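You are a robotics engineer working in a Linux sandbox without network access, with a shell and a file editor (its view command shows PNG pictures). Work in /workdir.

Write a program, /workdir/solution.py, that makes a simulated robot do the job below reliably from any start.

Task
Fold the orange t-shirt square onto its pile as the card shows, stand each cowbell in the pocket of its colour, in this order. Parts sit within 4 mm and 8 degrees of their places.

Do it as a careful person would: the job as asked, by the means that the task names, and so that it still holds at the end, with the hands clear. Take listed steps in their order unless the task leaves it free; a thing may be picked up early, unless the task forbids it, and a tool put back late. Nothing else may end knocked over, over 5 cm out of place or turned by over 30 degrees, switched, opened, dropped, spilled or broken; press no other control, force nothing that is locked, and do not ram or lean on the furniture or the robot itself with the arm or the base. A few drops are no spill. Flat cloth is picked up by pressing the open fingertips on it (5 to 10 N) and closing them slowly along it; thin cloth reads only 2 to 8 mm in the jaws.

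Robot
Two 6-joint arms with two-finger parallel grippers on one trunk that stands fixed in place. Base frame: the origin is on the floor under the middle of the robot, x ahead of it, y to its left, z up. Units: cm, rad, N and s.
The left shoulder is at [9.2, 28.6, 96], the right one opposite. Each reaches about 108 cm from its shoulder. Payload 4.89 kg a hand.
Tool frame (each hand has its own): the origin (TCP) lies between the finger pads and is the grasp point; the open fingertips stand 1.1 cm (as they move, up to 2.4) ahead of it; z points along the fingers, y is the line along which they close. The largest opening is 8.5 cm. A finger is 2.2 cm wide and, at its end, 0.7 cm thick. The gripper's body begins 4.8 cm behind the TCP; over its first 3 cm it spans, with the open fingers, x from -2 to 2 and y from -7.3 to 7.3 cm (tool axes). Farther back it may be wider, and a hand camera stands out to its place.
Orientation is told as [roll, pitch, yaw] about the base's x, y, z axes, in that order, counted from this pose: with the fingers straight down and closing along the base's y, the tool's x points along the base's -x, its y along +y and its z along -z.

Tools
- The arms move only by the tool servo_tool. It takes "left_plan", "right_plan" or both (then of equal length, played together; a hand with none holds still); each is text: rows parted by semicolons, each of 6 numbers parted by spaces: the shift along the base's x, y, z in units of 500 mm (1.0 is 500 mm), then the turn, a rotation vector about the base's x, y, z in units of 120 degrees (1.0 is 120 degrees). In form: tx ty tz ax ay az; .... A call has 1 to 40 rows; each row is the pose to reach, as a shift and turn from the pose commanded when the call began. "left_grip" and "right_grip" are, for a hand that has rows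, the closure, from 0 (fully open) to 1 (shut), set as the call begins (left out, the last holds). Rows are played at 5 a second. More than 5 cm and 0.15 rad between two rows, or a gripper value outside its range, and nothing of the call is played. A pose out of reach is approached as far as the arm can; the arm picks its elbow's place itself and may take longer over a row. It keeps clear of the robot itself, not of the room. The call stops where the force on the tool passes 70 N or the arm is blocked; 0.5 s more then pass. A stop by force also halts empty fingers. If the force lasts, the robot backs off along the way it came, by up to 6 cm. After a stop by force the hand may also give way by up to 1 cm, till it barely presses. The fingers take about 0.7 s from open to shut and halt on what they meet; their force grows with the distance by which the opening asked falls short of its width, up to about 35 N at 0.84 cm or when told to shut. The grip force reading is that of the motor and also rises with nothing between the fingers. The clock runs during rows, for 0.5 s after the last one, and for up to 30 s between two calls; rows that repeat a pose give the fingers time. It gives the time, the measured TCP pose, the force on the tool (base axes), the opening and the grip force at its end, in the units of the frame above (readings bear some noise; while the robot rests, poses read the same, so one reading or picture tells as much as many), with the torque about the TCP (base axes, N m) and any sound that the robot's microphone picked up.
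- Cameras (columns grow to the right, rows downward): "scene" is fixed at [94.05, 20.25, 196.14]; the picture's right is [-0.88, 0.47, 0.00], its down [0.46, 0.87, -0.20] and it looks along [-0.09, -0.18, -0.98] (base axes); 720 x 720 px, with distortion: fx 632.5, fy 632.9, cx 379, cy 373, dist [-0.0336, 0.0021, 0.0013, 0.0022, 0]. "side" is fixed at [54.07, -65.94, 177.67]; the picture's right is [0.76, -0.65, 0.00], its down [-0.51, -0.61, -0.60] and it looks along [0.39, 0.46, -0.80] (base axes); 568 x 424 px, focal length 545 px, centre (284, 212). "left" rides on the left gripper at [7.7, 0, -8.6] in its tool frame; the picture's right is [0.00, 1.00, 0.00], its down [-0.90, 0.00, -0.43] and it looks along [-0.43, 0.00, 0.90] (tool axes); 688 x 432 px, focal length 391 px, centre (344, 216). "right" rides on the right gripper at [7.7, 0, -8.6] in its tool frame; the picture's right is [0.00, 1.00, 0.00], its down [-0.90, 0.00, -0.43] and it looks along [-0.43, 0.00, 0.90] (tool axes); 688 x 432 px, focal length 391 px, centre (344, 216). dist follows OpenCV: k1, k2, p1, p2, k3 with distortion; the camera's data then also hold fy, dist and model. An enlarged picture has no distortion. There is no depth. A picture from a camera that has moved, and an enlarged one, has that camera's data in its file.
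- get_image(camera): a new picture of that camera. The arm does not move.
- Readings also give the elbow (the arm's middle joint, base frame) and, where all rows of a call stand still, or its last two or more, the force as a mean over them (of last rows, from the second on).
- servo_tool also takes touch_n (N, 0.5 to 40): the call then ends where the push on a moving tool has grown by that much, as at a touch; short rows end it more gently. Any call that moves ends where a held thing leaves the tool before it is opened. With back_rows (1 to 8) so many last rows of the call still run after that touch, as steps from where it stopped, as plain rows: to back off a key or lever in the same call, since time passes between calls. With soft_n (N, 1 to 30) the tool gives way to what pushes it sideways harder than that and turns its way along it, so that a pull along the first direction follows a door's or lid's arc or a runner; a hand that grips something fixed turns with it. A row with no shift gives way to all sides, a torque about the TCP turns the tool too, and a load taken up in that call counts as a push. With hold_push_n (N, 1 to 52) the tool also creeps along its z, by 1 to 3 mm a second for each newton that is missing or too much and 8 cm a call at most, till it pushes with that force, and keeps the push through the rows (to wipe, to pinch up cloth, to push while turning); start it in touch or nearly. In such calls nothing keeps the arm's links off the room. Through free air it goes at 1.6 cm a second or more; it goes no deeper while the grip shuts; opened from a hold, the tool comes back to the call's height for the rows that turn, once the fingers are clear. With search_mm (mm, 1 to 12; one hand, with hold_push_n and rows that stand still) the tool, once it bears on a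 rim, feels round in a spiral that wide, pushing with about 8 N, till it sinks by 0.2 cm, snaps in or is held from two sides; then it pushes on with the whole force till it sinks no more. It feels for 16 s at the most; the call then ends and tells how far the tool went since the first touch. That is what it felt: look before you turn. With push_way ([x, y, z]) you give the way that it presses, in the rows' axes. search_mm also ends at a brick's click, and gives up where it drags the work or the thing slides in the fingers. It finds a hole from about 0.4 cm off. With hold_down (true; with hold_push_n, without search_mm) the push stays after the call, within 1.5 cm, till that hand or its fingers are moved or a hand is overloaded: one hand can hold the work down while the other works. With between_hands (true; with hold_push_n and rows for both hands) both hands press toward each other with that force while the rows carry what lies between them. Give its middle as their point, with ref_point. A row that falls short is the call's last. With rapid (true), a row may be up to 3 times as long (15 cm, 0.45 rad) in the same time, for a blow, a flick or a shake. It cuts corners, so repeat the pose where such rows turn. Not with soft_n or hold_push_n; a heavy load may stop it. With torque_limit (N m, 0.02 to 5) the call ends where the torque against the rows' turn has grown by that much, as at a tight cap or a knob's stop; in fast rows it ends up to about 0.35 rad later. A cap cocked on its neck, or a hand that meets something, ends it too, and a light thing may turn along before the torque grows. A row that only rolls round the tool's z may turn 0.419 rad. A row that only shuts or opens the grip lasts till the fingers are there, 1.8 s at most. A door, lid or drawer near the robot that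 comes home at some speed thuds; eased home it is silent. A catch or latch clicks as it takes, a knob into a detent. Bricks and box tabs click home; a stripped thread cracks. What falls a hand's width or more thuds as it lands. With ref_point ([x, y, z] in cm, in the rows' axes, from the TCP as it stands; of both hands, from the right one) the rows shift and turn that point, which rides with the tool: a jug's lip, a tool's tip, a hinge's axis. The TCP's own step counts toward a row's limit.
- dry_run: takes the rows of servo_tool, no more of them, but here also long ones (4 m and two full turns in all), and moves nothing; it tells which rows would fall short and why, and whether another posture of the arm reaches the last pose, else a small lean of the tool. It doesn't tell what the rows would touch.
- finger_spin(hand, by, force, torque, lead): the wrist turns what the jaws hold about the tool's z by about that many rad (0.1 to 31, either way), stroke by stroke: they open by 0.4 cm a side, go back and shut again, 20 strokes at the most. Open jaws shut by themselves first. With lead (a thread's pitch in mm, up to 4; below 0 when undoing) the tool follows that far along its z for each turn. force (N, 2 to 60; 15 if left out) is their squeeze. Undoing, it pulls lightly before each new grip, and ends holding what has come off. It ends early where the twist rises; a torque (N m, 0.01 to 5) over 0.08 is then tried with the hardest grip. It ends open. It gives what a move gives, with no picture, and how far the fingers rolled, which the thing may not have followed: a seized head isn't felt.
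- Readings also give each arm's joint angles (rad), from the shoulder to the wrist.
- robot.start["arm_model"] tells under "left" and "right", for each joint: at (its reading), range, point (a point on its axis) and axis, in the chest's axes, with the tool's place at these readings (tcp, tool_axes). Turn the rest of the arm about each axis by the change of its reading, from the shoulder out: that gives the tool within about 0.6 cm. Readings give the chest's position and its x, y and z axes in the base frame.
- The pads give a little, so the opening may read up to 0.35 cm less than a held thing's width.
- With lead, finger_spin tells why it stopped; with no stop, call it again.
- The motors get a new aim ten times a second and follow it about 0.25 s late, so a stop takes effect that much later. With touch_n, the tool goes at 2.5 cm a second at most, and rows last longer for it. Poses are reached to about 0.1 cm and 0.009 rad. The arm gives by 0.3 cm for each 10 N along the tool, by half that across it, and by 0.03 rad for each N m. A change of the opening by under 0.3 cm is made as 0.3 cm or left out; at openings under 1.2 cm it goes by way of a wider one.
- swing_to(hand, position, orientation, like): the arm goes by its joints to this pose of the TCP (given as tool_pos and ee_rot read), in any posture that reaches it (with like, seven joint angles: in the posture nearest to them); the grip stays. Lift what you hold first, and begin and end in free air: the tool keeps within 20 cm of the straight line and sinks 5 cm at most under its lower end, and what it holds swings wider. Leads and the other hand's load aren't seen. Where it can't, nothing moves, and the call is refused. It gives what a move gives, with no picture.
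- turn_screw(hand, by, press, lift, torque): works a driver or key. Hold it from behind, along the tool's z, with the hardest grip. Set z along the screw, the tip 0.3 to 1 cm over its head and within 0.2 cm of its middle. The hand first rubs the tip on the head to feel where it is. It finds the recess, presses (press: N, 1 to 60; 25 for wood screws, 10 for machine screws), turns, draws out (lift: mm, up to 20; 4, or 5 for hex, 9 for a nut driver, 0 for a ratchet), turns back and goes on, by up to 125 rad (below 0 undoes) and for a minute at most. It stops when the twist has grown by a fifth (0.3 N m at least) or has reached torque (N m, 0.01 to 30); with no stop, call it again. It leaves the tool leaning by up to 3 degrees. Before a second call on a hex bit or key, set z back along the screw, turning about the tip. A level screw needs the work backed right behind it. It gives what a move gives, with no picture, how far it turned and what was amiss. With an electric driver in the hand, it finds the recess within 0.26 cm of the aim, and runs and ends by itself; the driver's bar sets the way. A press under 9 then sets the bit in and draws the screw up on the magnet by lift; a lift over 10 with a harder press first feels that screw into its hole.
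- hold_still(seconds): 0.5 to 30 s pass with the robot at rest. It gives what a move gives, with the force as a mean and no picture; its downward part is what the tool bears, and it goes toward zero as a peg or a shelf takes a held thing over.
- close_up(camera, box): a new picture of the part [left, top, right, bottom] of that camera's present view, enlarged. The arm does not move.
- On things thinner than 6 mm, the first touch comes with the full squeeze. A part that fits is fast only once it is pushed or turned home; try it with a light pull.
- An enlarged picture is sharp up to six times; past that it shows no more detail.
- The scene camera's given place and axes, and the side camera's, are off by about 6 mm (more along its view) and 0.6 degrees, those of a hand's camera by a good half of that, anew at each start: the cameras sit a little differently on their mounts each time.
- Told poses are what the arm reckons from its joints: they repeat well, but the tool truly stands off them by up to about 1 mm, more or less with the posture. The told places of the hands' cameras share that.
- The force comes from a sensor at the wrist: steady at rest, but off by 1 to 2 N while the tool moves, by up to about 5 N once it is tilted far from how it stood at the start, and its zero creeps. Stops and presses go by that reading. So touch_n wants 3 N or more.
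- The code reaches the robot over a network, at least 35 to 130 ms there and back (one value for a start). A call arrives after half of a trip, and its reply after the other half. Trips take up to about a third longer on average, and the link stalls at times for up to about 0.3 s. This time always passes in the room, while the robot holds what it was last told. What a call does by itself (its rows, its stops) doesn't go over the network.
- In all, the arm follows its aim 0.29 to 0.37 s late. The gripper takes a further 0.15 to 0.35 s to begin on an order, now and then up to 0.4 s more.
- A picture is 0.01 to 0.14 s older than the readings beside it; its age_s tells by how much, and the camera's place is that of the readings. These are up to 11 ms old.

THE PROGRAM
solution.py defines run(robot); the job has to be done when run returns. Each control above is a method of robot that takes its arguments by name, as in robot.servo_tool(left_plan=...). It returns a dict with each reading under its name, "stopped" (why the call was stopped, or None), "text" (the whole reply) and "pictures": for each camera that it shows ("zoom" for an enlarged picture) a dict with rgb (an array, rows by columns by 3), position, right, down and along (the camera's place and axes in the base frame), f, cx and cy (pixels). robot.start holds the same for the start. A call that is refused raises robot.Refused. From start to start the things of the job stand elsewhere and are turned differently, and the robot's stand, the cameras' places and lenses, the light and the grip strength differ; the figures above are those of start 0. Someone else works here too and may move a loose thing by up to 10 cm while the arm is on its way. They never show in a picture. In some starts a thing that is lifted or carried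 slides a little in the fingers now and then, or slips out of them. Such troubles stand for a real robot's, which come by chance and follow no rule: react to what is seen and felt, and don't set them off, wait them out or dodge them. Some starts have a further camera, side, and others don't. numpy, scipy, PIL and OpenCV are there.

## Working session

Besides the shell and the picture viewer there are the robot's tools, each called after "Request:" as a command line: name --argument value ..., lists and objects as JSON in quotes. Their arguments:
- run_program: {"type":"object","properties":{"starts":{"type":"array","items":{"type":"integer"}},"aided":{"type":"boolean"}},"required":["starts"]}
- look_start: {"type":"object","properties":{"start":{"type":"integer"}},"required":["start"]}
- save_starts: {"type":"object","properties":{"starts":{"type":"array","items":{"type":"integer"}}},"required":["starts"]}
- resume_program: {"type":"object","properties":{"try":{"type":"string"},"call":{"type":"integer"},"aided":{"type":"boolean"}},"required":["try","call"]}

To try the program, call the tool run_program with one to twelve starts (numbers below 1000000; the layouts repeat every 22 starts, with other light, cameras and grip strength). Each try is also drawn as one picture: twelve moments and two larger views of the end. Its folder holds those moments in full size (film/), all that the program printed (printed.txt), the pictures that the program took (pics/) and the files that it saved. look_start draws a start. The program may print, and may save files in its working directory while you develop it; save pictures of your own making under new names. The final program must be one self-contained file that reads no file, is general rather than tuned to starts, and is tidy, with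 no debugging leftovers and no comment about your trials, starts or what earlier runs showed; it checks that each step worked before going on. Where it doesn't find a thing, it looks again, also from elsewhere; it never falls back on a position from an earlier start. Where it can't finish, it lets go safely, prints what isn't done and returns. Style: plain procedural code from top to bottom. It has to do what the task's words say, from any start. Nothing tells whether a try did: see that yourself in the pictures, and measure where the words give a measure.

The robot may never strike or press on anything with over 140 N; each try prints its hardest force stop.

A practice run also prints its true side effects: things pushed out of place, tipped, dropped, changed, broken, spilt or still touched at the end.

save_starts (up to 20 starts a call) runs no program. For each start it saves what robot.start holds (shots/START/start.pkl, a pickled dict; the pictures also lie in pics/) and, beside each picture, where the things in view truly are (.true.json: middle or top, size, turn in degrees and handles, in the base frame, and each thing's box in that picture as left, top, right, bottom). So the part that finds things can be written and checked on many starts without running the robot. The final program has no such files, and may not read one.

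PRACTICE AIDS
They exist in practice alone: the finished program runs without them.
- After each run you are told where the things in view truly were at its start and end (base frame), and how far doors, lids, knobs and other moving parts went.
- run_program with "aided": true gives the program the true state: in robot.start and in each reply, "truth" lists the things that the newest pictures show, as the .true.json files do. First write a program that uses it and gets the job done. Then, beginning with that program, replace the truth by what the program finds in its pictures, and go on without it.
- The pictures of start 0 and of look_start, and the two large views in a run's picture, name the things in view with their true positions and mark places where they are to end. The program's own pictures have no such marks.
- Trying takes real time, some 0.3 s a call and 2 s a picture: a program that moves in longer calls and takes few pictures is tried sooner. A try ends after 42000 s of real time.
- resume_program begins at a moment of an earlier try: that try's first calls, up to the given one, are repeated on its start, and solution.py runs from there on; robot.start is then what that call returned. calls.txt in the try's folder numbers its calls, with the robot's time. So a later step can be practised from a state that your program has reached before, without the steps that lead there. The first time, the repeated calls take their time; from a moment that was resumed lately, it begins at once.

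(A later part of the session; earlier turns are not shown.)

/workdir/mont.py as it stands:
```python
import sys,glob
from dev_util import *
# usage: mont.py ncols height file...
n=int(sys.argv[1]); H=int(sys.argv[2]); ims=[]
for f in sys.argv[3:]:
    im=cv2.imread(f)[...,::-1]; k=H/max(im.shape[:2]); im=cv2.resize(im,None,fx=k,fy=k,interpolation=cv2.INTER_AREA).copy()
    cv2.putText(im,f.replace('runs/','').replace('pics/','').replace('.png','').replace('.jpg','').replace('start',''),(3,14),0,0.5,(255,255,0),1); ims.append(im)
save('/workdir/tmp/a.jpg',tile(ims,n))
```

Request:
run_program --starts '[269,291,313,335,357,379,401,423,445,467,489,511]' --aided true

```text
start 269: the program ran to its end; ended at 57 s after 32 calls; force stops 0; side effects: prize tee is still touched; picture: runs/007_start269/film.png
truly, at the start (base frame, cm): orange t-shirt middle [74.5, -2.8, 77.5], its own corners (two of the hem, then the upper outer ends) [[69.9, -3.0, 74.3], [73.9, -4.0, 74.1], [78.4, -10.4, 74.1], [73.4, 7.6, 74.1]], the middle of its top edge [79.9, -1.9, 74.7], 21% lying open; prize board middle [63.3, 40.1, 75.2], turned 1.0 degrees; gold cowbell middle [55.4, 44.8, 76.9], turned 109.0 degrees; silver cowbell middle [75.2, 27.4, 76.9], turned 22.0 degrees; red cowbell middle [69.7, 12.4, 76.9], turned -128.0 degrees; green cowbell middle [56.0, 36.6, 76.9], turned 35.0 degrees; blue cowbell middle [82.1, 30.9, 76.9], turned -131.0 degrees
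truly, at the end (base frame, cm): orange t-shirt middle [76.0, -1.0, 74.7], its own corners (two of the hem, then the upper outer ends) [[58.2, 12.8, 74.2], [57.9, -16.4, 75.1], [80.6, -22.5, 75.7], [77.6, 20.6, 74.5]], the middle of its top edge [89.6, 0.0, 74.2], 70% lying open; prize board middle [63.3, 40.1, 75.2], turned 1.0 degrees; gold cowbell middle [55.4, 44.8, 76.9], turned 109.0 degrees; silver cowbell middle [75.2, 27.4, 76.9], turned 22.0 degrees; red cowbell middle [91.0, 42.0, 76.9], turned -128.0 degrees; green cowbell middle [56.0, 36.6, 76.9], turned 35.0 degrees; blue cowbell middle [82.1, 30.9, 76.9], turned -131.0 degrees

start 291: the program ran to its end; ended at 184 s after 112 calls; force stops 0; side effects: none; picture: runs/007_start291/film.png
truly, at the start (base frame, cm): orange t-shirt middle [74.5, -2.8, 77.5], its own corners (two of the hem, then the upper outer ends) [[69.9, -3.0, 74.3], [73.9, -4.0, 74.1], [78.4, -10.4, 74.1], [73.4, 7.6, 74.1]], the middle of its top edge [79.9, -1.9, 74.7], 21% lying open; prize board middle [63.3, 40.1, 75.2], turned 1.0 degrees; gold cowbell middle [55.4, 44.8, 76.9], turned 109.0 degrees; silver cowbell middle [75.2, 27.4, 76.9], turned 22.0 degrees; red cowbell middle [69.7, 12.4, 76.9], turned -128.0 degrees; green cowbell middle [56.0, 36.6, 76.9], turned 35.0 degrees; blue cowbell middle [82.1, 30.9, 76.9], turned -131.0 degrees
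truly, at the end (base frame, cm): orange t-shirt middle [68.2, -37.5, 80.0], its own corners (two of the hem, then the upper outer ends) [[75.2, -34.0, 78.9], [75.8, -42.9, 78.4], [72.7, -39.5, 79.6], [71.9, -31.5, 81.8]], the middle of its top edge [79.6, -35.6, 78.0], 25% lying open; prize board middle [63.3, 40.1, 75.2], turned 1.0 degrees; gold cowbell middle [55.4, 44.8, 76.9], turned 109.0 degrees; silver cowbell middle [63.4, 35.2, 79.0], turned 1.0 degrees; red cowbell middle [91.0, 42.0, 76.9], turned -128.0 degrees; green cowbell middle [56.0, 36.6, 76.9], turned 35.0 degrees; blue cowbell middle [82.1, 30.9, 76.9], turned -131.0 degrees; folded orange t-shirt middle [67.9, -38.8, 77.1], turned -80.0 degrees; folded orange t-shirt middle [69.0, -37.2, 75.0], turned -83.0 degrees; folding card middle [103.8, -34.5, 87.3], turned -86.0 degrees

start 313: the program ran to its end; ended at 58 s after 32 calls; force stops 0; side effects: prize tee is still touched; picture: runs/007_start313/film.png
truly, at the start (base frame, cm): orange t-shirt middle [74.5, -2.8, 77.5], its own corners (two of the hem, then the upper outer ends) [[69.9, -2.9, 74.3], [73.9, -4.0, 74.1], [78.4, -10.4, 74.1], [73.4, 7.6, 74.1]], the middle of its top edge [79.9, -1.9, 74.7], 21% lying open; prize board middle [63.3, 40.2, 75.2], turned 1.0 degrees; gold cowbell middle [55.4, 44.8, 76.9], turned 109.0 degrees; silver cowbell middle [75.2, 27.4, 76.9], turned 22.0 degrees; red cowbell middle [69.7, 12.4, 76.9], turned -128.0 degrees; green cowbell middle [56.0, 36.7, 76.9], turned 35.0 degrees; blue cowbell middle [82.1, 31.0, 76.9], turned -131.0 degrees
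truly, at the end (base frame, cm): orange t-shirt middle [75.8, -1.0, 74.8], its own corners (two of the hem, then the upper outer ends) [[58.0, 12.8, 74.2], [57.7, -16.3, 75.2], [80.3, -22.1, 75.7], [77.6, 20.8, 74.7]], the middle of its top edge [89.6, 0.1, 74.2], 70% lying open; prize board middle [63.3, 40.2, 75.2], turned 1.0 degrees; gold cowbell middle [55.4, 44.8, 76.9], turned 109.0 degrees; silver cowbell middle [75.2, 27.4, 76.9], turned 22.0 degrees; red cowbell middle [91.0, 42.0, 76.9], turned -128.0 degrees; green cowbell middle [56.0, 36.7, 76.9], turned 35.0 degrees; blue cowbell middle [82.1, 31.0, 76.9], turned -131.0 degrees

start 335: the program ran to its end; ended at 191 s after 112 calls; force stops 0; side effects: none; picture: runs/007_start335/film.png
truly, at the start (base frame, cm): orange t-shirt middle [74.5, -2.8, 77.5], its own corners (two of the hem, then the upper outer ends) [[69.9, -3.0, 74.3], [73.9, -4.0, 74.1], [78.4, -10.4, 74.1], [73.4, 7.6, 74.1]], the middle of its top edge [79.9, -1.9, 74.7], 21% lying open; prize board middle [63.3, 40.1, 75.2], turned 1.0 degrees; gold cowbell middle [55.4, 44.8, 76.9], turned 109.0 degrees; silver cowbell middle [75.2, 27.4, 76.9], turned 22.0 degrees; red cowbell middle [69.7, 12.4, 76.9], turned -128.0 degrees; green cowbell middle [56.0, 36.6, 76.9], turned 35.0 degrees; blue cowbell middle [82.1, 30.9, 76.9], turned -131.0 degrees
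truly, at the end (base frame, cm): orange t-shirt middle [66.1, -37.8, 79.9], its own corners (two of the hem, then the upper outer ends) [[67.8, -34.0, 79.7], [75.0, -40.2, 81.1], [64.3, -36.5, 81.0], [71.1, -31.3, 79.1]], the middle of its top edge [76.4, -36.6, 80.7], 22% lying open; prize board middle [63.3, 40.1, 75.2], turned 1.0 degrees; gold cowbell middle [55.4, 44.8, 76.9], turned 109.0 degrees; silver cowbell middle [63.3, 35.2, 79.0], turned 1.0 degrees; red cowbell middle [91.0, 42.0, 76.9], turned -128.0 degrees; green cowbell middle [56.0, 36.6, 76.9], turned 35.0 degrees; blue cowbell middle [82.1, 30.9, 76.9], turned -131.0 degrees; folded orange t-shirt middle [67.9, -38.8, 77.1], turned -81.0 degrees; folded orange t-shirt middle [69.0, -37.6, 75.0], turned -84.0 degrees; folding card middle [103.8, -34.5, 87.3], turned -86.0 degrees

start 357: the program ran to its end; ended at 164 s after 93 calls; force stops 0; side effects: prize tee is still touched; picture: runs/007_start357/film.png
truly, at the start (base frame, cm): orange t-shirt middle [74.5, -2.8, 77.5], its own corners (two of the hem, then the upper outer ends) [[69.9, -3.0, 74.3], [73.9, -4.0, 74.1], [78.4, -10.4, 74.1], [73.4, 7.6, 74.1]], the middle of its top edge [79.9, -1.9, 74.7], 21% lying open; prize board middle [63.3, 40.1, 75.2], turned 1.0 degrees; gold cowbell middle [55.4, 44.8, 76.9], turned 109.0 degrees; silver cowbell middle [75.2, 27.4, 76.9], turned 22.0 degrees; red cowbell middle [69.7, 12.4, 76.9], turned -128.0 degrees; green cowbell middle [56.0, 36.6, 76.9], turned 35.0 degrees; blue cowbell middle [82.1, 30.9, 76.9], turned -131.0 degrees; folded orange t-shirt middle [67.8, -37.6, 77.1], turned -81.0 degrees; folded orange t-shirt middle [68.9, -36.5,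 75.0], turned -84.0 degrees
truly, at the end (base frame, cm): orange t-shirt middle [72.5, -33.7, 79.8], its own corners (two of the hem, then the upper outer ends) [[77.0, -33.7, 78.4], [76.7, -41.4, 78.3], [71.1, -33.6, 81.3], [79.6, -32.5, 74.8]], the middle of its top edge [80.3, -42.3, 77.9], 24% lying open; prize board middle [63.3, 40.1, 75.2], turned 1.0 degrees; gold cowbell middle [55.4, 44.8, 76.9], turned 109.0 degrees; silver cowbell middle [75.2, 27.4, 76.9], turned 22.0 degrees; red cowbell middle [91.0, 42.0, 76.9], turned -128.0 degrees; green cowbell middle [56.0, 36.6, 76.9], turned 35.0 degrees; blue cowbell middle [82.1, 30.9, 76.9], turned -131.0 degrees; folded orange t-shirt middle [69.2, -37.1, 75.0], turned -85.0 degrees; folded orange t-shirt middle [68.2, -38.6, 77.1], turned -82.0 degrees; folding card middle [103.8, -34.5, 87.3], turned -86.0 degrees

start 379: the program ran to its end; ended at 193 s after 115 calls; force stops 0; side effects: none; picture: runs/007_start379/film.png
truly, at the start (base frame, cm): orange t-shirt middle [74.5, -2.8, 77.5], its own corners (two of the hem, then the upper outer ends) [[69.9, -3.0, 74.3], [73.9, -4.0, 74.1], [78.4, -10.4, 74.1], [73.4, 7.6, 74.1]], the middle of its top edge [79.9, -1.9, 74.7], 21% lying open; prize board middle [63.3, 40.1, 75.2], turned 1.0 degrees; gold cowbell middle [55.4, 44.8, 76.9], turned 109.0 degrees; silver cowbell middle [75.2, 27.4, 76.9], turned 22.0 degrees; red cowbell middle [69.7, 12.4, 76.9], turned -128.0 degrees; green cowbell middle [56.0, 36.6, 76.9], turned 35.0 degrees; blue cowbell middle [82.1, 30.9, 76.9], turned -131.0 degrees
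truly, at the end (base frame, cm): orange t-shirt middle [69.7, -36.4, 80.1], its own corners (two of the hem, then the upper outer ends) [[76.1, -34.0, 80.0], [79.7, -38.5, 78.4], [68.9, -35.5, 81.1], [78.0, -31.0, 81.7]], the middle of its top edge [81.4, -38.8, 77.9], 24% lying open; prize board middle [63.3, 40.1, 75.2], turned 1.0 degrees; gold cowbell middle [55.4, 44.8, 76.9], turned 109.0 degrees; silver cowbell middle [63.5, 35.1, 79.0], turned 1.0 degrees; red cowbell middle [91.0, 42.0, 76.9], turned -128.0 degrees; green cowbell middle [56.0, 36.6, 76.9], turned 35.0 degrees; blue cowbell middle [82.1, 30.9, 76.9], turned -131.0 degrees; folded orange t-shirt middle [67.8, -37.6, 77.1], turned -81.0 degrees; folded orange t-shirt middle [68.9, -36.5, 75.0], turned -84.0 degrees; folding card middle [103.8, -34.5, 87.3], turned -86.0 degrees

start 401: the program ran to its end; ended at 165 s after 93 calls; force stops 0; side effects: none; picture: runs/007_start401/film.png
truly, at the start (base frame, cm): orange t-shirt middle [74.5, -2.8, 77.5], its own corners (two of the hem, then the upper outer ends) [[69.9, -3.0, 74.3], [73.9, -4.0, 74.1], [78.4, -10.4, 74.1], [73.4, 7.6, 74.1]], the middle of its top edge [79.9, -1.9, 74.7], 21% lying open; prize board middle [63.3, 40.1, 75.2], turned 1.0 degrees; gold cowbell middle [55.4, 44.8, 76.9], turned 109.0 degrees; silver cowbell middle [75.2, 27.4, 76.9], turned 22.0 degrees; red cowbell middle [69.7, 12.4, 76.9], turned -128.0 degrees; green cowbell middle [56.0, 36.6, 76.9], turned 35.0 degrees; blue cowbell middle [82.1, 30.9, 76.9], turned -131.0 degrees
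truly, at the end (base frame, cm): orange t-shirt middle [73.9, -35.4, 79.3], its own corners (two of the hem, then the upper outer ends) [[74.6, -36.8, 78.3], [73.5, -42.4, 78.5], [80.3, -36.2, 77.4], [72.4, -27.6, 76.1]], the middle of its top edge [85.6, -37.3, 74.4], 28% lying open; prize board middle [63.3, 40.1, 75.2], turned 1.0 degrees; gold cowbell middle [55.4, 44.8, 76.9], turned 109.0 degrees; silver cowbell middle [75.2, 27.4, 76.9], turned 22.0 degrees; red cowbell middle [91.1, 42.0, 76.9], turned -128.0 degrees; green cowbell middle [56.0, 36.6, 76.9], turned 35.0 degrees; blue cowbell middle [82.1, 30.9, 76.9], turned -131.0 degrees; folded orange t-shirt middle [68.1, -37.4, 77.1], turned -84.0 degrees; folded orange t-shirt middle [69.1, -36.6, 75.0], turned -86.0 degrees; folding card middle [103.8, -34.5, 87.3], turned -86.0 degrees

start 423: the program ran to its end; ended at 177 s after 112 calls; force stops 0; side effects: none; picture: runs/007_start423/film.png
truly, at the start (base frame, cm): orange t-shirt middle [74.5, -2.8, 77.5], its own corners (two of the hem, then the upper outer ends) [[69.9, -3.0, 74.3], [73.9, -4.0, 74.1], [78.4, -10.4, 74.1], [73.4, 7.6, 74.1]], the middle of its top edge [79.9, -1.9, 74.7], 21% lying open; prize board middle [63.3, 40.1, 75.2], turned 1.0 degrees; gold cowbell middle [55.4, 44.8, 76.9], turned 109.0 degrees; silver cowbell middle [75.2, 27.4, 76.9], turned 22.0 degrees; red cowbell middle [69.7, 12.4, 76.9], turned -128.0 degrees; green cowbell middle [56.0, 36.6, 76.9], turned 35.0 degrees; blue cowbell middle [82.1, 30.9, 76.9], turned -131.0 degrees
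truly, at the end (base frame, cm): orange t-shirt middle [67.9, -36.5, 80.1], its own corners (two of the hem, then the upper outer ends) [[74.9, -29.2, 79.0], [76.3, -38.4, 79.1], [69.1, -33.7, 79.2], [73.3, -32.9, 82.2]], the middle of its top edge [80.4, -39.4, 77.7], 24% lying open; prize board middle [63.3, 40.1, 75.2], turned 1.0 degrees; gold cowbell middle [55.4, 44.8, 76.9], turned 109.0 degrees; silver cowbell middle [63.4, 35.2, 79.0], turned 1.0 degrees; red cowbell middle [91.0, 42.0, 76.9], turned -128.0 degrees; green cowbell middle [56.0, 36.6, 76.9], turned 35.0 degrees; blue cowbell middle [82.1, 30.9, 76.9], turned -131.0 degrees; folded orange t-shirt middle [67.5, -38.2, 77.1], turned -81.0 degrees; folded orange t-shirt middle [68.7, -36.9, 75.0], turned -84.0 degrees; folding card middle [103.8, -34.5, 87.3], turned -86.0 degrees

start 445: the program ran to its end; ended at 175 s after 115 calls; force stops 0; side effects: none; picture: runs/007_start445/film.png
truly, at the start (base frame, cm): orange t-shirt middle [74.5, -2.8, 77.5], its own corners (two of the hem, then the upper outer ends) [[69.9, -2.9, 74.3], [73.9, -4.0, 74.1], [78.4, -10.4, 74.1], [73.4, 7.6, 74.1]], the middle of its top edge [79.9, -1.9, 74.7], 21% lying open; prize board middle [63.3, 40.2, 75.2], turned 1.0 degrees; gold cowbell middle [55.4, 44.8, 76.9], turned 109.0 degrees; silver cowbell middle [75.2, 27.4, 76.9], turned 22.0 degrees; red cowbell middle [69.7, 12.4, 76.9], turned -128.0 degrees; green cowbell middle [56.0, 36.7, 76.9], turned 35.0 degrees; blue cowbell middle [82.1, 31.0, 76.9], turned -131.0 degrees
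truly, at the end (base frame, cm): orange t-shirt middle [68.3, -37.1, 80.2], its own corners (two of the hem, then the upper outer ends) [[69.8, -38.6, 78.3], [74.2, -37.0, 78.3], [65.9, -36.4, 80.7], [72.2, -30.4, 78.3]], the middle of its top edge [75.2, -35.9, 78.4], 24% lying open; prize board middle [63.3, 40.1, 75.2], turned 1.0 degrees; gold cowbell middle [55.4, 44.8, 76.9], turned 109.0 degrees; silver cowbell middle [63.4, 34.6, 78.7], turned 1.0 degrees; red cowbell middle [91.0, 42.0, 76.9], turned -128.0 degrees; green cowbell middle [56.0, 36.7, 76.9], turned 35.0 degrees; blue cowbell middle [82.1, 31.0, 76.9], turned -131.0 degrees; folded orange t-shirt middle [67.8, -37.6, 77.1], turned -81.0 degrees; folded orange t-shirt middle [68.9, -36.5, 75.0], turned -84.0 degrees; folding card middle [103.8, -34.4, 87.3], turned -86.0 degrees

start 467: the program ran to its end; ended at 178 s after 112 calls; force stops 0; side effects: none; picture: runs/007_start467/film.png
truly, at the start (base frame, cm): orange t-shirt middle [74.5, -2.8, 77.5], its own corners (two of the hem, then the upper outer ends) [[69.9, -3.0, 74.3], [73.9, -4.0, 74.1], [78.4, -10.4, 74.1], [73.4, 7.6, 74.1]], the middle of its top edge [79.9, -1.9, 74.7], 21% lying open; prize board middle [63.3, 40.1, 75.2], turned 1.0 degrees; gold cowbell middle [55.4, 44.8, 76.9], turned 109.0 degrees; silver cowbell middle [75.2, 27.4, 76.9], turned 22.0 degrees; red cowbell middle [69.7, 12.4, 76.9], turned -128.0 degrees; green cowbell middle [56.0, 36.6, 76.9], turned 35.0 degrees; blue cowbell middle [82.1, 30.9, 76.9], turned -131.0 degrees; folded orange t-shirt middle [67.8, -37.6, 77.1], turned -81.0 degrees
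truly, at the end (base frame, cm): orange t-shirt middle [67.1, -36.3, 79.8], its own corners (two of the hem, then the upper outer ends) [[69.2, -37.2, 78.3], [73.7, -39.2, 79.9], [66.9, -32.7, 80.8], [70.1, -29.7, 78.7]], the middle of its top edge [73.5, -36.3, 78.4], 25% lying open; prize board middle [63.3, 40.1, 75.2], turned 1.0 degrees; gold cowbell middle [55.4, 44.8, 76.9], turned 109.0 degrees; silver cowbell middle [63.4, 35.2, 79.0], turned 1.0 degrees; red cowbell middle [91.0, 41.9, 76.9], turned -128.0 degrees; green cowbell middle [56.0, 36.6, 76.9], turned 35.0 degrees; blue cowbell middle [82.1, 30.9, 76.9], turned -131.0 degrees; folded orange t-shirt middle [67.9, -38.7, 77.1], turned -81.0 degrees; folded orange t-shirt middle [68.9, -37.1, 75.0], turned -84.0 degrees; folding card middle [103.8, -34.5, 87.3], turned -86.0 degrees

start 489: the program ran to its end; ended at 183 s after 112 calls; force stops 0; side effects: none; picture: runs/007_start489/film.png
truly, at the start (base frame, cm): orange t-shirt middle [74.5, -2.8, 77.5], its own corners (two of the hem, then the upper outer ends) [[69.9, -3.0, 74.3], [73.9, -4.0, 74.1], [78.4, -10.4, 74.1], [73.4, 7.6, 74.1]], the middle of its top edge [79.9, -1.9, 74.7], 21% lying open; prize board middle [63.3, 40.1, 75.2], turned 1.0 degrees; gold cowbell middle [55.4, 44.8, 76.9], turned 109.0 degrees; silver cowbell middle [75.2, 27.4, 76.9], turned 22.0 degrees; red cowbell middle [69.7, 12.4, 76.9], turned -128.0 degrees; green cowbell middle [56.0, 36.6, 76.9], turned 35.0 degrees; blue cowbell middle [82.1, 30.9, 76.9], turned -131.0 degrees
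truly, at the end (base frame, cm): orange t-shirt middle [68.0, -29.1, 78.2], its own corners (two of the hem, then the upper outer ends) [[72.9, -38.2, 79.6], [67.7, -41.3, 80.4], [71.5, -20.5, 75.7], [62.6, -21.9, 77.5]], the middle of its top edge [68.9, -22.0, 74.2], 28% lying open; prize board middle [63.3, 40.1, 75.2], turned 1.0 degrees; gold cowbell middle [55.4, 44.8, 76.9], turned 109.0 degrees; silver cowbell middle [63.4, 35.1, 79.0], turned 1.0 degrees; red cowbell middle [91.0, 42.0, 76.9], turned -128.0 degrees; green cowbell middle [56.0, 36.6, 76.9], turned 35.0 degrees; blue cowbell middle [82.1, 30.9, 76.9], turned -131.0 degrees; folded orange t-shirt middle [67.8, -38.8, 77.1], turned -81.0 degrees; folded orange t-shirt middle [68.9, -37.2, 75.0], turned -84.0 degrees; folding card middle [103.8, -34.5, 87.3], turned -86.0 degrees

start 511: the program ran to its end; ended at 175 s after 115 calls; force stops 0; side effects: none; picture: runs/007_start511/film.png
truly, at the start (base frame, cm): orange t-shirt middle [74.5, -2.8, 77.5], its own corners (two of the hem, then the upper outer ends) [[69.9, -3.0, 74.3], [73.9, -4.0, 74.1], [78.4, -10.4, 74.1], [73.4, 7.6, 74.1]], the middle of its top edge [79.9, -1.9, 74.7], 21% lying open; prize board middle [63.3, 40.1, 75.2], turned 1.0 degrees; gold cowbell middle [55.4, 44.8, 76.9], turned 109.0 degrees; silver cowbell middle [75.2, 27.4, 76.9], turned 22.0 degrees; red cowbell middle [69.7, 12.4, 76.9], turned -128.0 degrees; green cowbell middle [56.0, 36.6, 76.9], turned 35.0 degrees; blue cowbell middle [82.1, 30.9, 76.9], turned -131.0 degrees
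truly, at the end (base frame, cm): orange t-shirt middle [67.2, -36.6, 80.4], its own corners (two of the hem, then the upper outer ends) [[70.6, -33.4, 78.3], [74.1, -38.3, 79.1], [67.7, -34.2, 79.8], [71.7, -32.4, 82.6]], the middle of its top edge [77.9, -37.4, 78.6], 21% lying open; prize board middle [63.3, 40.1, 75.2], turned 1.0 degrees; gold cowbell middle [55.4, 44.8, 76.9], turned 109.0 degrees; silver cowbell middle [63.4, 35.1, 79.0], turned 1.0 degrees; red cowbell middle [91.0, 42.0, 76.9], turned -128.0 degrees; green cowbell middle [56.0, 36.6, 76.9], turned 35.0 degrees; blue cowbell middle [82.1, 30.9, 76.9], turned -131.0 degrees; folded orange t-shirt middle [67.8, -37.6, 77.1], turned -81.0 degrees; folded orange t-shirt middle [68.9, -36.5, 75.0], turned -84.0 degrees; folding card middle [103.8, -34.5, 87.3], turned -86.0 degrees
```

```bash
cd /workdir; F=""; for s in 291 335 357 379 401; do F="$F $(ls runs/007_start$s/s0*_{fold1,fold2,fold3,end}.jpg)"; done; python3 mont.py 4 420 $F
```

```text
(no output)
```

View /workdir/tmp/a.jpg

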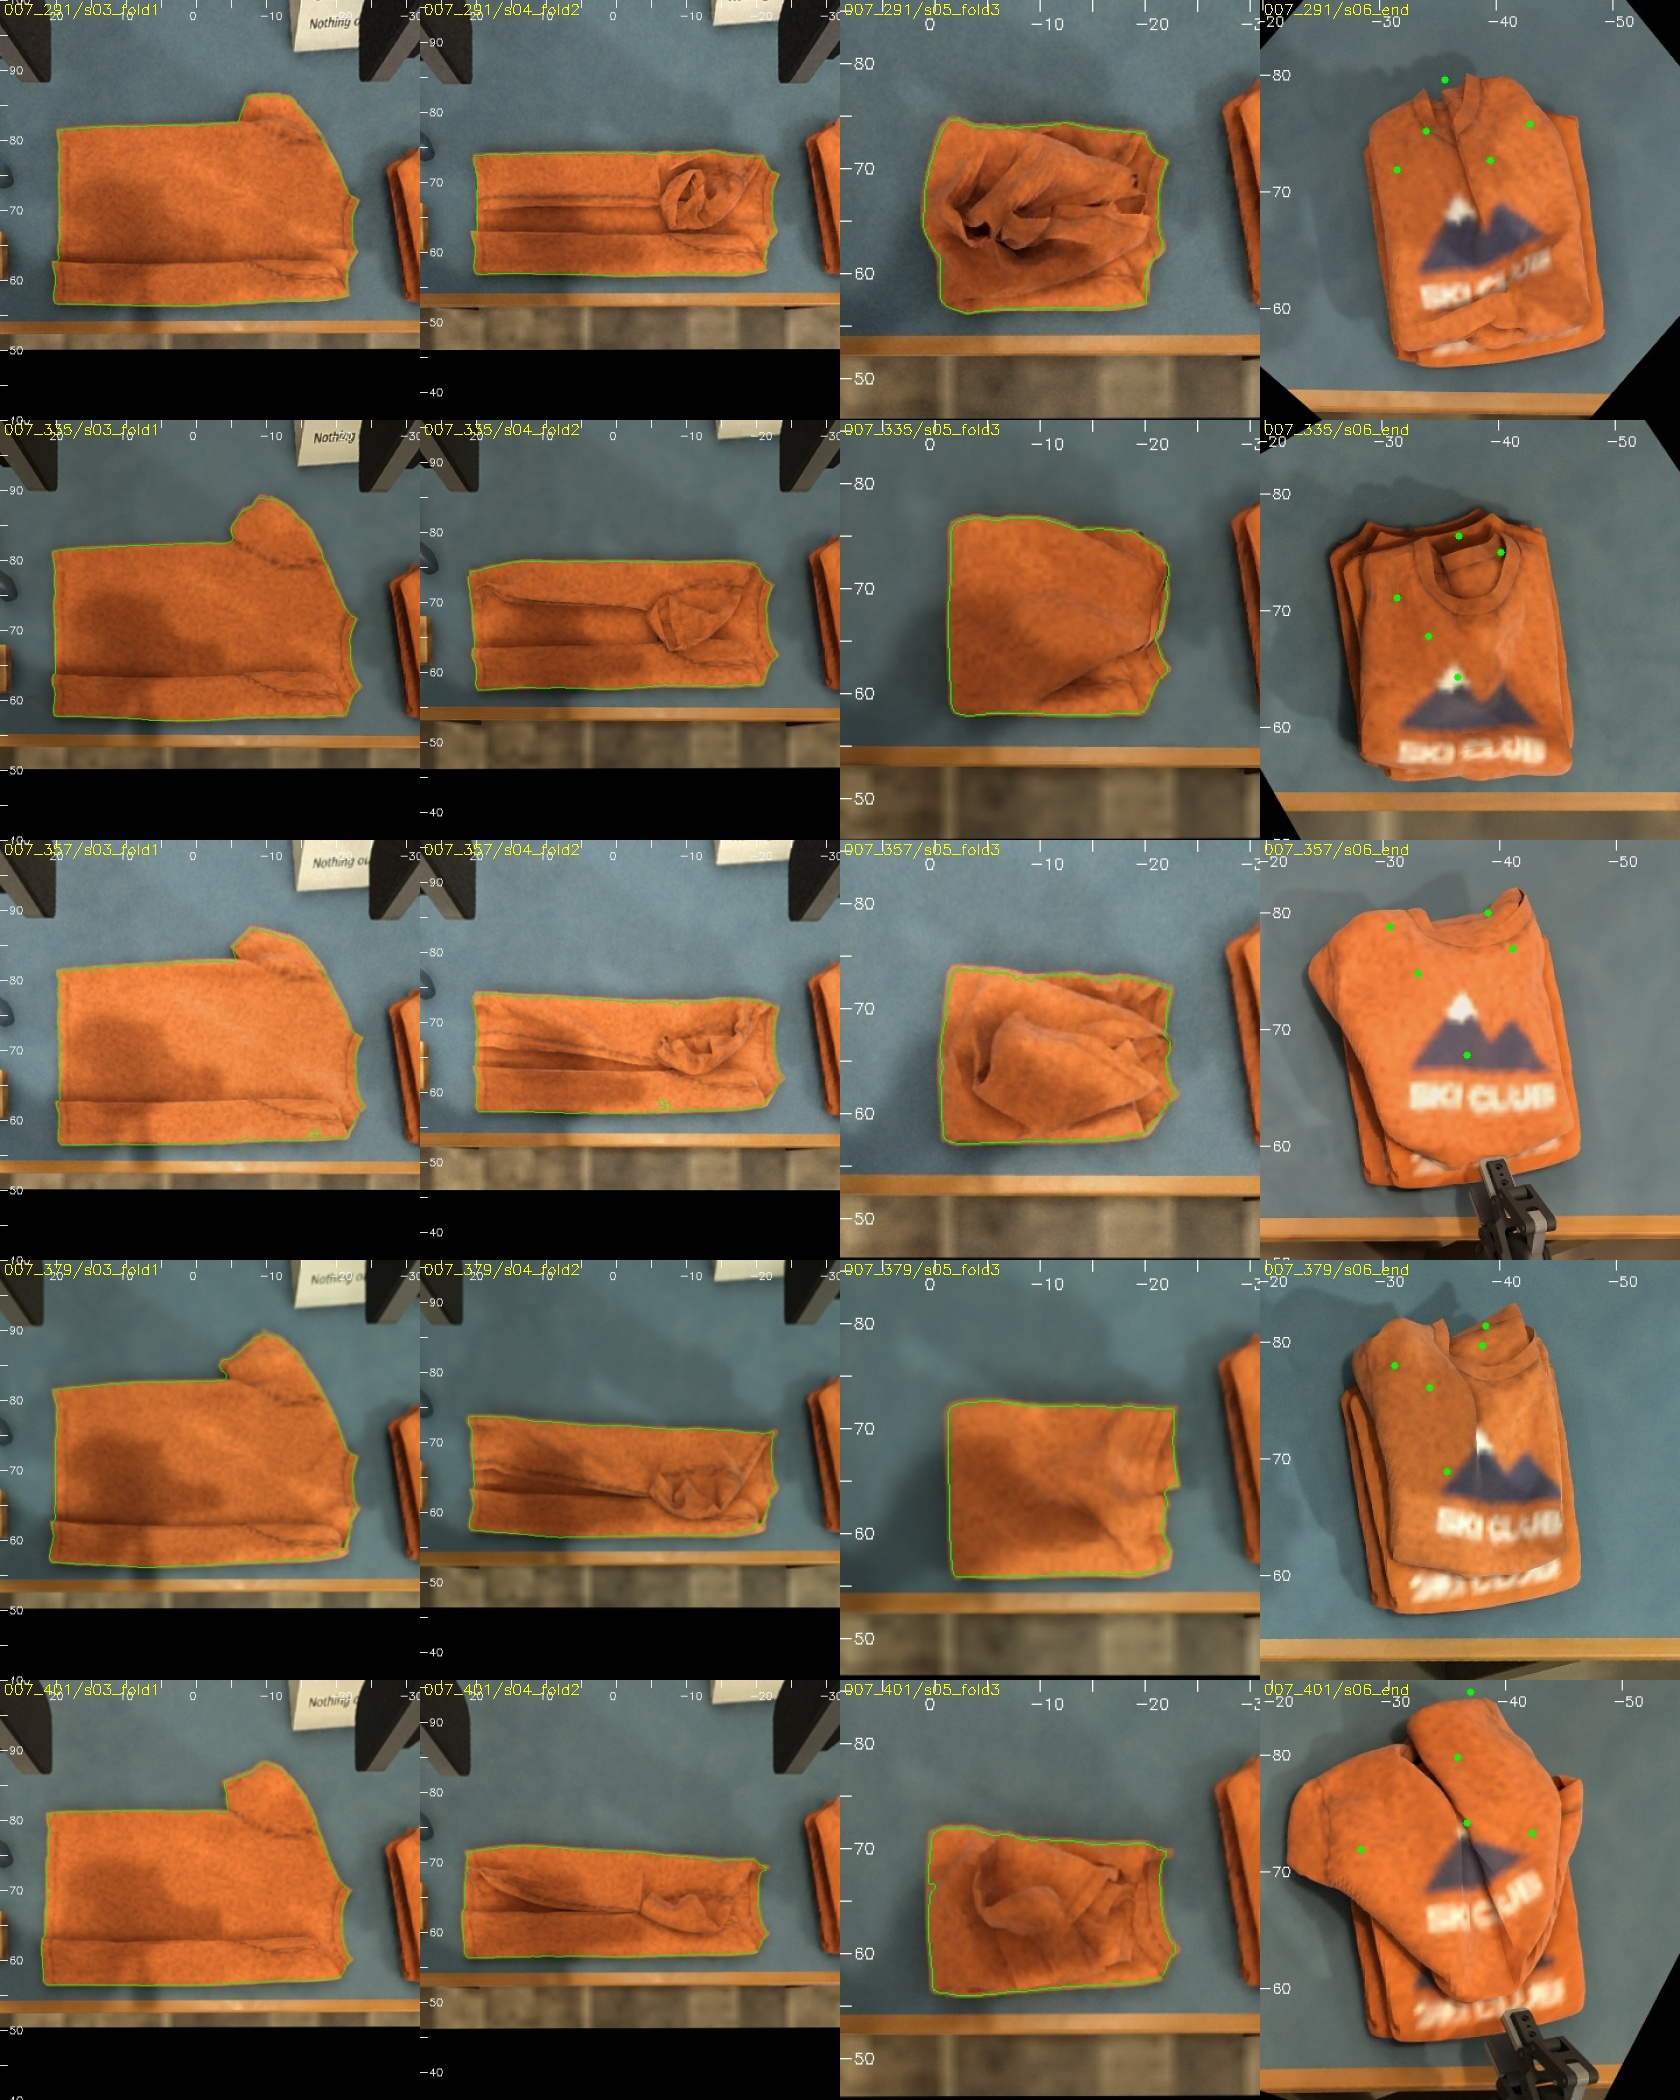

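```bash
cd /workdir; F=""; for s in 423 445 467 489 511; do F="$F $(ls runs/007_start$s/s0*_{fold1,fold2,fold3,end}.jpg)"; done; python3 mont.py 4 380 $F; for s in 269 291 313 335 357 379 401 423 445 467 489 511; do echo "== $s"; grep -E "^shut|variant|EMPTY|stopped|Trace|Error" runs/007_start$s/log.txt | sed -E 's/\[[^]]*\] F/F/g; s/stop=None \[\]//; s/real=[0-9]+//' | cut -c1-130; grep SHIRT runs/007_start$s/log.txt | sed -E 's/.*top_z.: //' | tr '\n' ' '; echo; done
```

```text
== 269
variant 0
shut t=35.0   l F[-0.1, -0.8, 6.1] w0.4 g37.7 r F[0.6, 0.7, 5.1] w0.24 g37.9
shut t=56.8   l F[0.9, -4.1, 14.8] w0.2 g37.7 r F[-0.4, -2.3, 7.0] w0.0 g26.9
EMPTY
77.5} 
== 291
variant 1
shut t=37.9   l F[-1.4, -1.5, 6.9] w0.48 g10.0 r F[-0.7, 1.7, 6.4] w0.24 g36.3
shut t=59.8   l F[-0.1, -5.1, 13.7] w0.24 g36.1 r F[1.0, -1.7, 8.6] w0.19 g35.6
stretch t=66.4  stop=stopped in row 2 (right hand): the force [] l F[0.1, -3.1, -0.3] w0.19 g35.6 r F[0.0, 1.8, -0.8] w0.19 g35.2
shut t=92.2   l F[-0.5, -0.3, 4.5] w0.24 g35.9 r F[-0.1, -0.1, 5.8] w0.24 g36.0
shut t=116.4   l F[-0.4, -0.1, -1.3] w8.51 g0.1 r F[0.5, -1.5, 5.4] w0.24 g36.1
shut t=145.9   l F[-1.9, 1.3, 2.7] w8.51 g0.0 r F[1.2, -0.4, 5.7] w0.67 g16.6
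insert t=180.7  stop=stopped in row 5 (left hand): the force  [] l F[-0.4, 0.3, 0.7] w2.27 g35.8 r F[0.3, 0.1, -0.8] w8.51 g0.1
77.4} 77.1} 77.4} 80.5} 108.0} 82.5} 82.5} 
== 313
variant 2
shut t=36.6   l F[-0.8, -1.2, 7.1] w0.43 g22.4 r F[-0.7, 1.1, 7.1] w0.24 g22.2
shut t=58.2   l F[1.2, -4.5, 15.2] w0.31 g22.5 r F[-1.1, -2.4, 8.1] w0.0 g18.7
EMPTY
77.5} 
== 335
variant 3
shut t=36.3   l F[-0.1, -0.9, 6.4] w0.4 g44.0 r F[-0.8, 0.6, 5.6] w0.24 g43.6
shut t=62.3   l F[0.3, -0.3, 13.3] w0.32 g44.0 r F[0.3, -1.9, 11.9] w0.44 g5.3
stretch t=69.0  stop=stopped in row 2 (right hand): the force [] l F[0.2, -2.4, 0.2] w0.28 g43.2 r F[-0.4, 2.2, -1.0] w0.24 g43.2
shut t=96.1   l F[-0.3, -2.0, 8.4] w0.2 g43.9 r F[-1.5, 0.1, 3.7] w0.24 g44.0
shut t=121.8   l F[0.6, 0.0, 0.1] w8.53 g0.1 r F[-0.2, -0.5, 4.3] w0.32 g43.6
shut t=150.9   l F[1.4, 0.5, 0.4] w8.53 g0.0 r F[-0.1, -1.9, 8.1] w0.92 g44.1
insert t=187.5  stop=stopped in row 5 (left hand): the force  [] l F[0.8, 0.1, 0.3] w2.36 g44.0 r F[-0.5, -0.6, -0.3] w8.48 g0.0
77.9} 77.0} 77.0} 78.8} 108.7} 83.0} 83.0} 
== 357
variant 4
shut t=37.3   l F[-0.6, -1.4, 6.0] w0.52 g8.3 r F[-0.6, 1.5, 4.5] w0.23 g34.1
shut t=62.6   l F[2.1, -2.2, 12.2] w0.21 g33.8 r F[-0.8, -0.7, 8.6] w0.23 g11.6
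stretch t=69.3  stop=stopped in row 2 (right hand): the force [] l F[0.4, -1.6, -1.1] w0.21 g34.2 r F[0.0, 1.8, -0.2] w0.21 g10.1
shut t=95.3   l F[-0.1, -0.5, 4.0] w0.23 g34.0 r F[-2.0, 0.1, 7.8] w0.23 g33.0
shut t=117.1   l F[0.7, -0.6, -0.4] w8.53 g0.1 r F[-0.2, 0.1, 3.9] w0.21 g33.9
shut t=143.3   l F[0.6, -0.7, -0.3] w8.53 g0.0 r F[-0.9, -1.0, 6.5] w0.47 g33.7
Traceback (most recent call last):
ValueError: max() iterable argument is empty
77.8} 77.4} 78.0} 80.8} 107.1} 82.7} 
== 379
variant 5
shut t=35.9   l F[-1.9, -1.3, 7.5] w0.45 g26.7 r F[-0.5, 1.3, 5.9] w0.27 g26.6
shut t=57.5   l F[-0.7, -4.7, 17.9] w0.24 g26.9 r F[0.5, -2.8, 9.4] w0.21 g26.9
stretch t=64.5  stop=stopped in row 2 (left hand): the force  [] l F[0.1, -2.5, -0.2] w0.21 g26.8 r F[0.1, 2.5, -0.8] w0.21 g26.5
shut t=94.7   l F[-0.6, 0.0, 4.7] w0.24 g27.1 r F[0.8, 0.8, 7.8] w0.36 g9.5
shut t=120.5   l F[0.6, -0.2, 2.0] w0.27 g26.4 r F[1.0, -1.2, 11.0] w0.24 g27.0
shut t=150.9   l F[-1.5, -1.5, 3.8] w8.52 g0.1 r F[0.4, -0.3, 10.4] w0.72 g23.5
insert t=189.5  stop=stopped in row 5 (left hand): the force  [] l F[0.3, 0.0, 1.1] w2.19 g26.6 r F[0.4, 0.2, 0.6] w8.52 g0.0
78.3} 77.1} 78.6} 78.3} 107.6} 83.2} 83.2} 
== 401
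variant 6
shut t=34.8   l F[-0.7, -1.6, 6.6] w0.4 g42.1 r F[-0.6, 2.2, 6.8] w0.25 g42.7
shut t=56.3   l F[-0.7, -1.9, 15.4] w0.32 g42.6 r F[-1.3, -1.6, 7.7] w0.15 g43.3
stretch t=63.8  stop=stopped in row 2 (left hand): the force  [] l F[0.5, -2.7, -0.3] w0.29 g42.9 r F[0.9, 3.0, -0.3] w0.15 g42.6
shut t=94.2   l F[-0.4, -1.3, 9.2] w0.32 g43.0 r F[-1.7, -1.0, 8.8] w0.4 g6.3
shut t=118.1   l F[0.2, 0.1, 0.0] w8.51 g0.2 r F[0.0, -1.4, 5.7] w0.25 g43.0
shut t=144.0   l F[-2.0, 1.1, 1.4] w8.47 g0.0 r F[-0.9, -2.0, 12.2] w0.25 g43.2
Traceback (most recent call last):
ValueError: max() iterable argument is empty
77.5} 76.5} 77.9} 81.4} 106.4} 83.2} 
== 423
variant 7
shut t=35.5   l F[-0.5, -1.4, 7.0] w0.4 g38.7 r F[-0.7, 1.2, 5.3] w0.24 g38.3
shut t=57.0   l F[0.4, -3.7, 14.8] w0.2 g39.3 r F[1.9, -1.6, 6.6] w0.2 g38.8
stretch t=64.0  stop=stopped in row 2 (left hand): the force  [] l F[0.1, -2.5, -0.1] w0.2 g38.5 r F[0.0, 2.7, -1.0] w0.2 g38.9
shut t=89.9   l F[0.5, -2.3, 10.5] w0.28 g38.9 r F[1.9, 0.2, 6.9] w0.32 g38.3
shut t=114.4   l F[0.1, 0.4, -0.5] w8.52 g0.1 r F[-0.6, -0.6, 4.3] w0.28 g39.5
shut t=139.5  stop=stopped in row 4 (right hand): the held  [] l F[0.6, -0.1, 1.3] w8.52 g0.1 r F[-1.3, 0.3, 4.2] w1.12 g8.9
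insert t=173.6  stop=stopped in row 5 (left hand): the force  [] l F[0.1, 0.2, -0.2] w2.28 g39.0 r F[0.2, -1.0, 0.0] w8.48 g0.0
77.7} 76.7} 78.5} 80.9} 108.5} 83.2} 83.2} 
== 445
variant 8
shut t=35.9   l F[-1.7, -1.8, 6.2] w0.45 g29.2 r F[0.6, 2.2, 5.5] w0.25 g29.7
shut t=56.4   l F[1.1, -2.2, 11.8] w0.28 g29.6 r F[-1.0, -1.3, 8.5] w0.25 g30.0
stretch t=63.8  stop=stopped in row 2 (left hand): the force  [] l F[-0.4, -1.7, -0.7] w0.25 g29.9 r F[0.1, 2.0, -0.8] w0.2 g30.3
shut t=90.8   l F[-1.8, -0.6, 5.1] w0.15 g29.9 r F[-0.3, 0.1, 3.6] w0.28 g29.2
shut t=113.8   l F[0.2, -1.0, 4.3] w0.4 g29.7 r F[-0.7, -2.1, 11.1] w0.28 g30.2
shut t=138.7   l F[0.9, -1.7, -0.2] w8.53 g0.0 r F[-0.5, -0.6, 3.2] w0.45 g29.6
insert t=172.8  stop=stopped in row 8 (left hand): the force  [] l F[0.7, -0.9, 0.4] w2.2 g29.7 r F[0.0, -0.2, -0.5] w8.53 g0.0
77.6} 77.2} 77.2} 78.1} 107.1} 84.1} 84.1} 
== 467
variant 9
shut t=36.0   l F[-0.7, -1.8, 6.9] w0.43 g21.1 r F[0.3, 1.8, 6.1] w0.24 g20.9
shut t=57.6   l F[1.5, -3.0, 13.8] w0.36 g20.6 r F[1.6, -0.5, 6.1] w0.2 g20.4
stretch t=65.1  stop=stopped in row 2 (left hand): the force  [] l F[-0.1, -2.0, 0.5] w0.32 g20.9 r F[0.5, 2.0, -0.8] w0.2 g19.6
shut t=92.0   l F[-0.6, -0.3, 4.3] w0.24 g20.9 r F[-1.4, -0.5, 6.0] w0.32 g21.0
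shut t=115.0   l F[0.3, -0.2, 0.4] w8.53 g0.1 r F[0.4, -0.8, 4.2] w0.36 g20.7
shut t=141.8   l F[0.8, -0.3, 0.0] w8.53 g0.1 r F[0.1, 0.3, 4.4] w0.8 g20.0
insert t=175.6  stop=stopped in row 5 (left hand): the force  [] l F[0.0, 0.2, 0.3] w2.37 g20.8 r F[0.1, 0.2, -0.6] w8.48 g0.0
78.0} 76.5} 76.9} 79.3} 107.8} 83.4} 83.4} 
== 489
variant 10
shut t=35.6   l F[0.2, -2.6, 6.1] w0.39 g43.7 r F[0.4, 1.0, 5.4] w0.23 g43.5
shut t=58.7   l F[3.9, -4.1, 13.6] w0.21 g44.0 r F[-0.5, -1.1, 8.2] w0.21 g43.8
stretch t=65.2  stop=stopped in row 2 (left hand): the force  [] l F[0.6, -2.1, 0.0] w0.21 g44.0 r F[0.0, 1.5, -1.1] w0.16 g43.5
shut t=90.4   l F[1.3, -2.0, 8.0] w0.23 g43.8 r F[-0.6, 0.2, 4.6] w0.23 g44.2
shut t=113.8   l F[0.1, -0.6, -0.4] w8.53 g0.0 r F[0.1, -0.9, 5.8] w0.16 g43.9
shut t=145.4   l F[1.6, -0.6, -1.2] w8.53 g0.0 r F[0.1, -2.3, 13.2] w0.44 g9.6
insert t=179.9  stop=stopped in row 5 (left hand): the force  [] l F[0.5, 0.1, 1.2] w2.29 g43.6 r F[-0.7, -0.1, 0.2] w8.53 g0.1
77.6} 77.6} 78.4} 80.0} 107.5} 84.2} 84.2} 
== 511
variant 11
shut t=36.2   l F[0.4, -1.8, 4.2] w0.45 g21.8 r F[-1.2, 0.9, 5.7] w0.26 g37.4
shut t=57.4   l F[0.0, -4.6, 14.7] w0.19 g36.7 r F[1.8, -1.7, 6.9] w0.26 g36.5
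stretch t=64.5  stop=stopped in row 2 (right hand): the force [] l F[0.3, -2.9, -0.2] w0.19 g37.1 r F[0.2, 2.9, -0.5] w0.26 g36.8
shut t=89.6   l F[-0.7, -2.7, 7.3] w0.29 g36.7 r F[-1.1, 0.4, 5.0] w0.29 g36.6
shut t=113.1   l F[0.7, -1.2, 2.3] w0.26 g36.2 r F[3.1, -3.7, 11.5] w0.19 g36.6
shut t=139.4   l F[1.3, -1.4, -0.5] w8.51 g0.1 r F[0.7, -0.4, 7.7] w0.77 g25.6
insert t=172.4  stop=stopped in row 5 (left hand): the force  [] l F[0.6, 0.0, 0.9] w2.18 g36.8 r F[0.7, 0.3, -0.4] w8.51 g0.2
77.9} 76.8} 77.3} 79.1} 108.4} 84.0} 84.0} 
```

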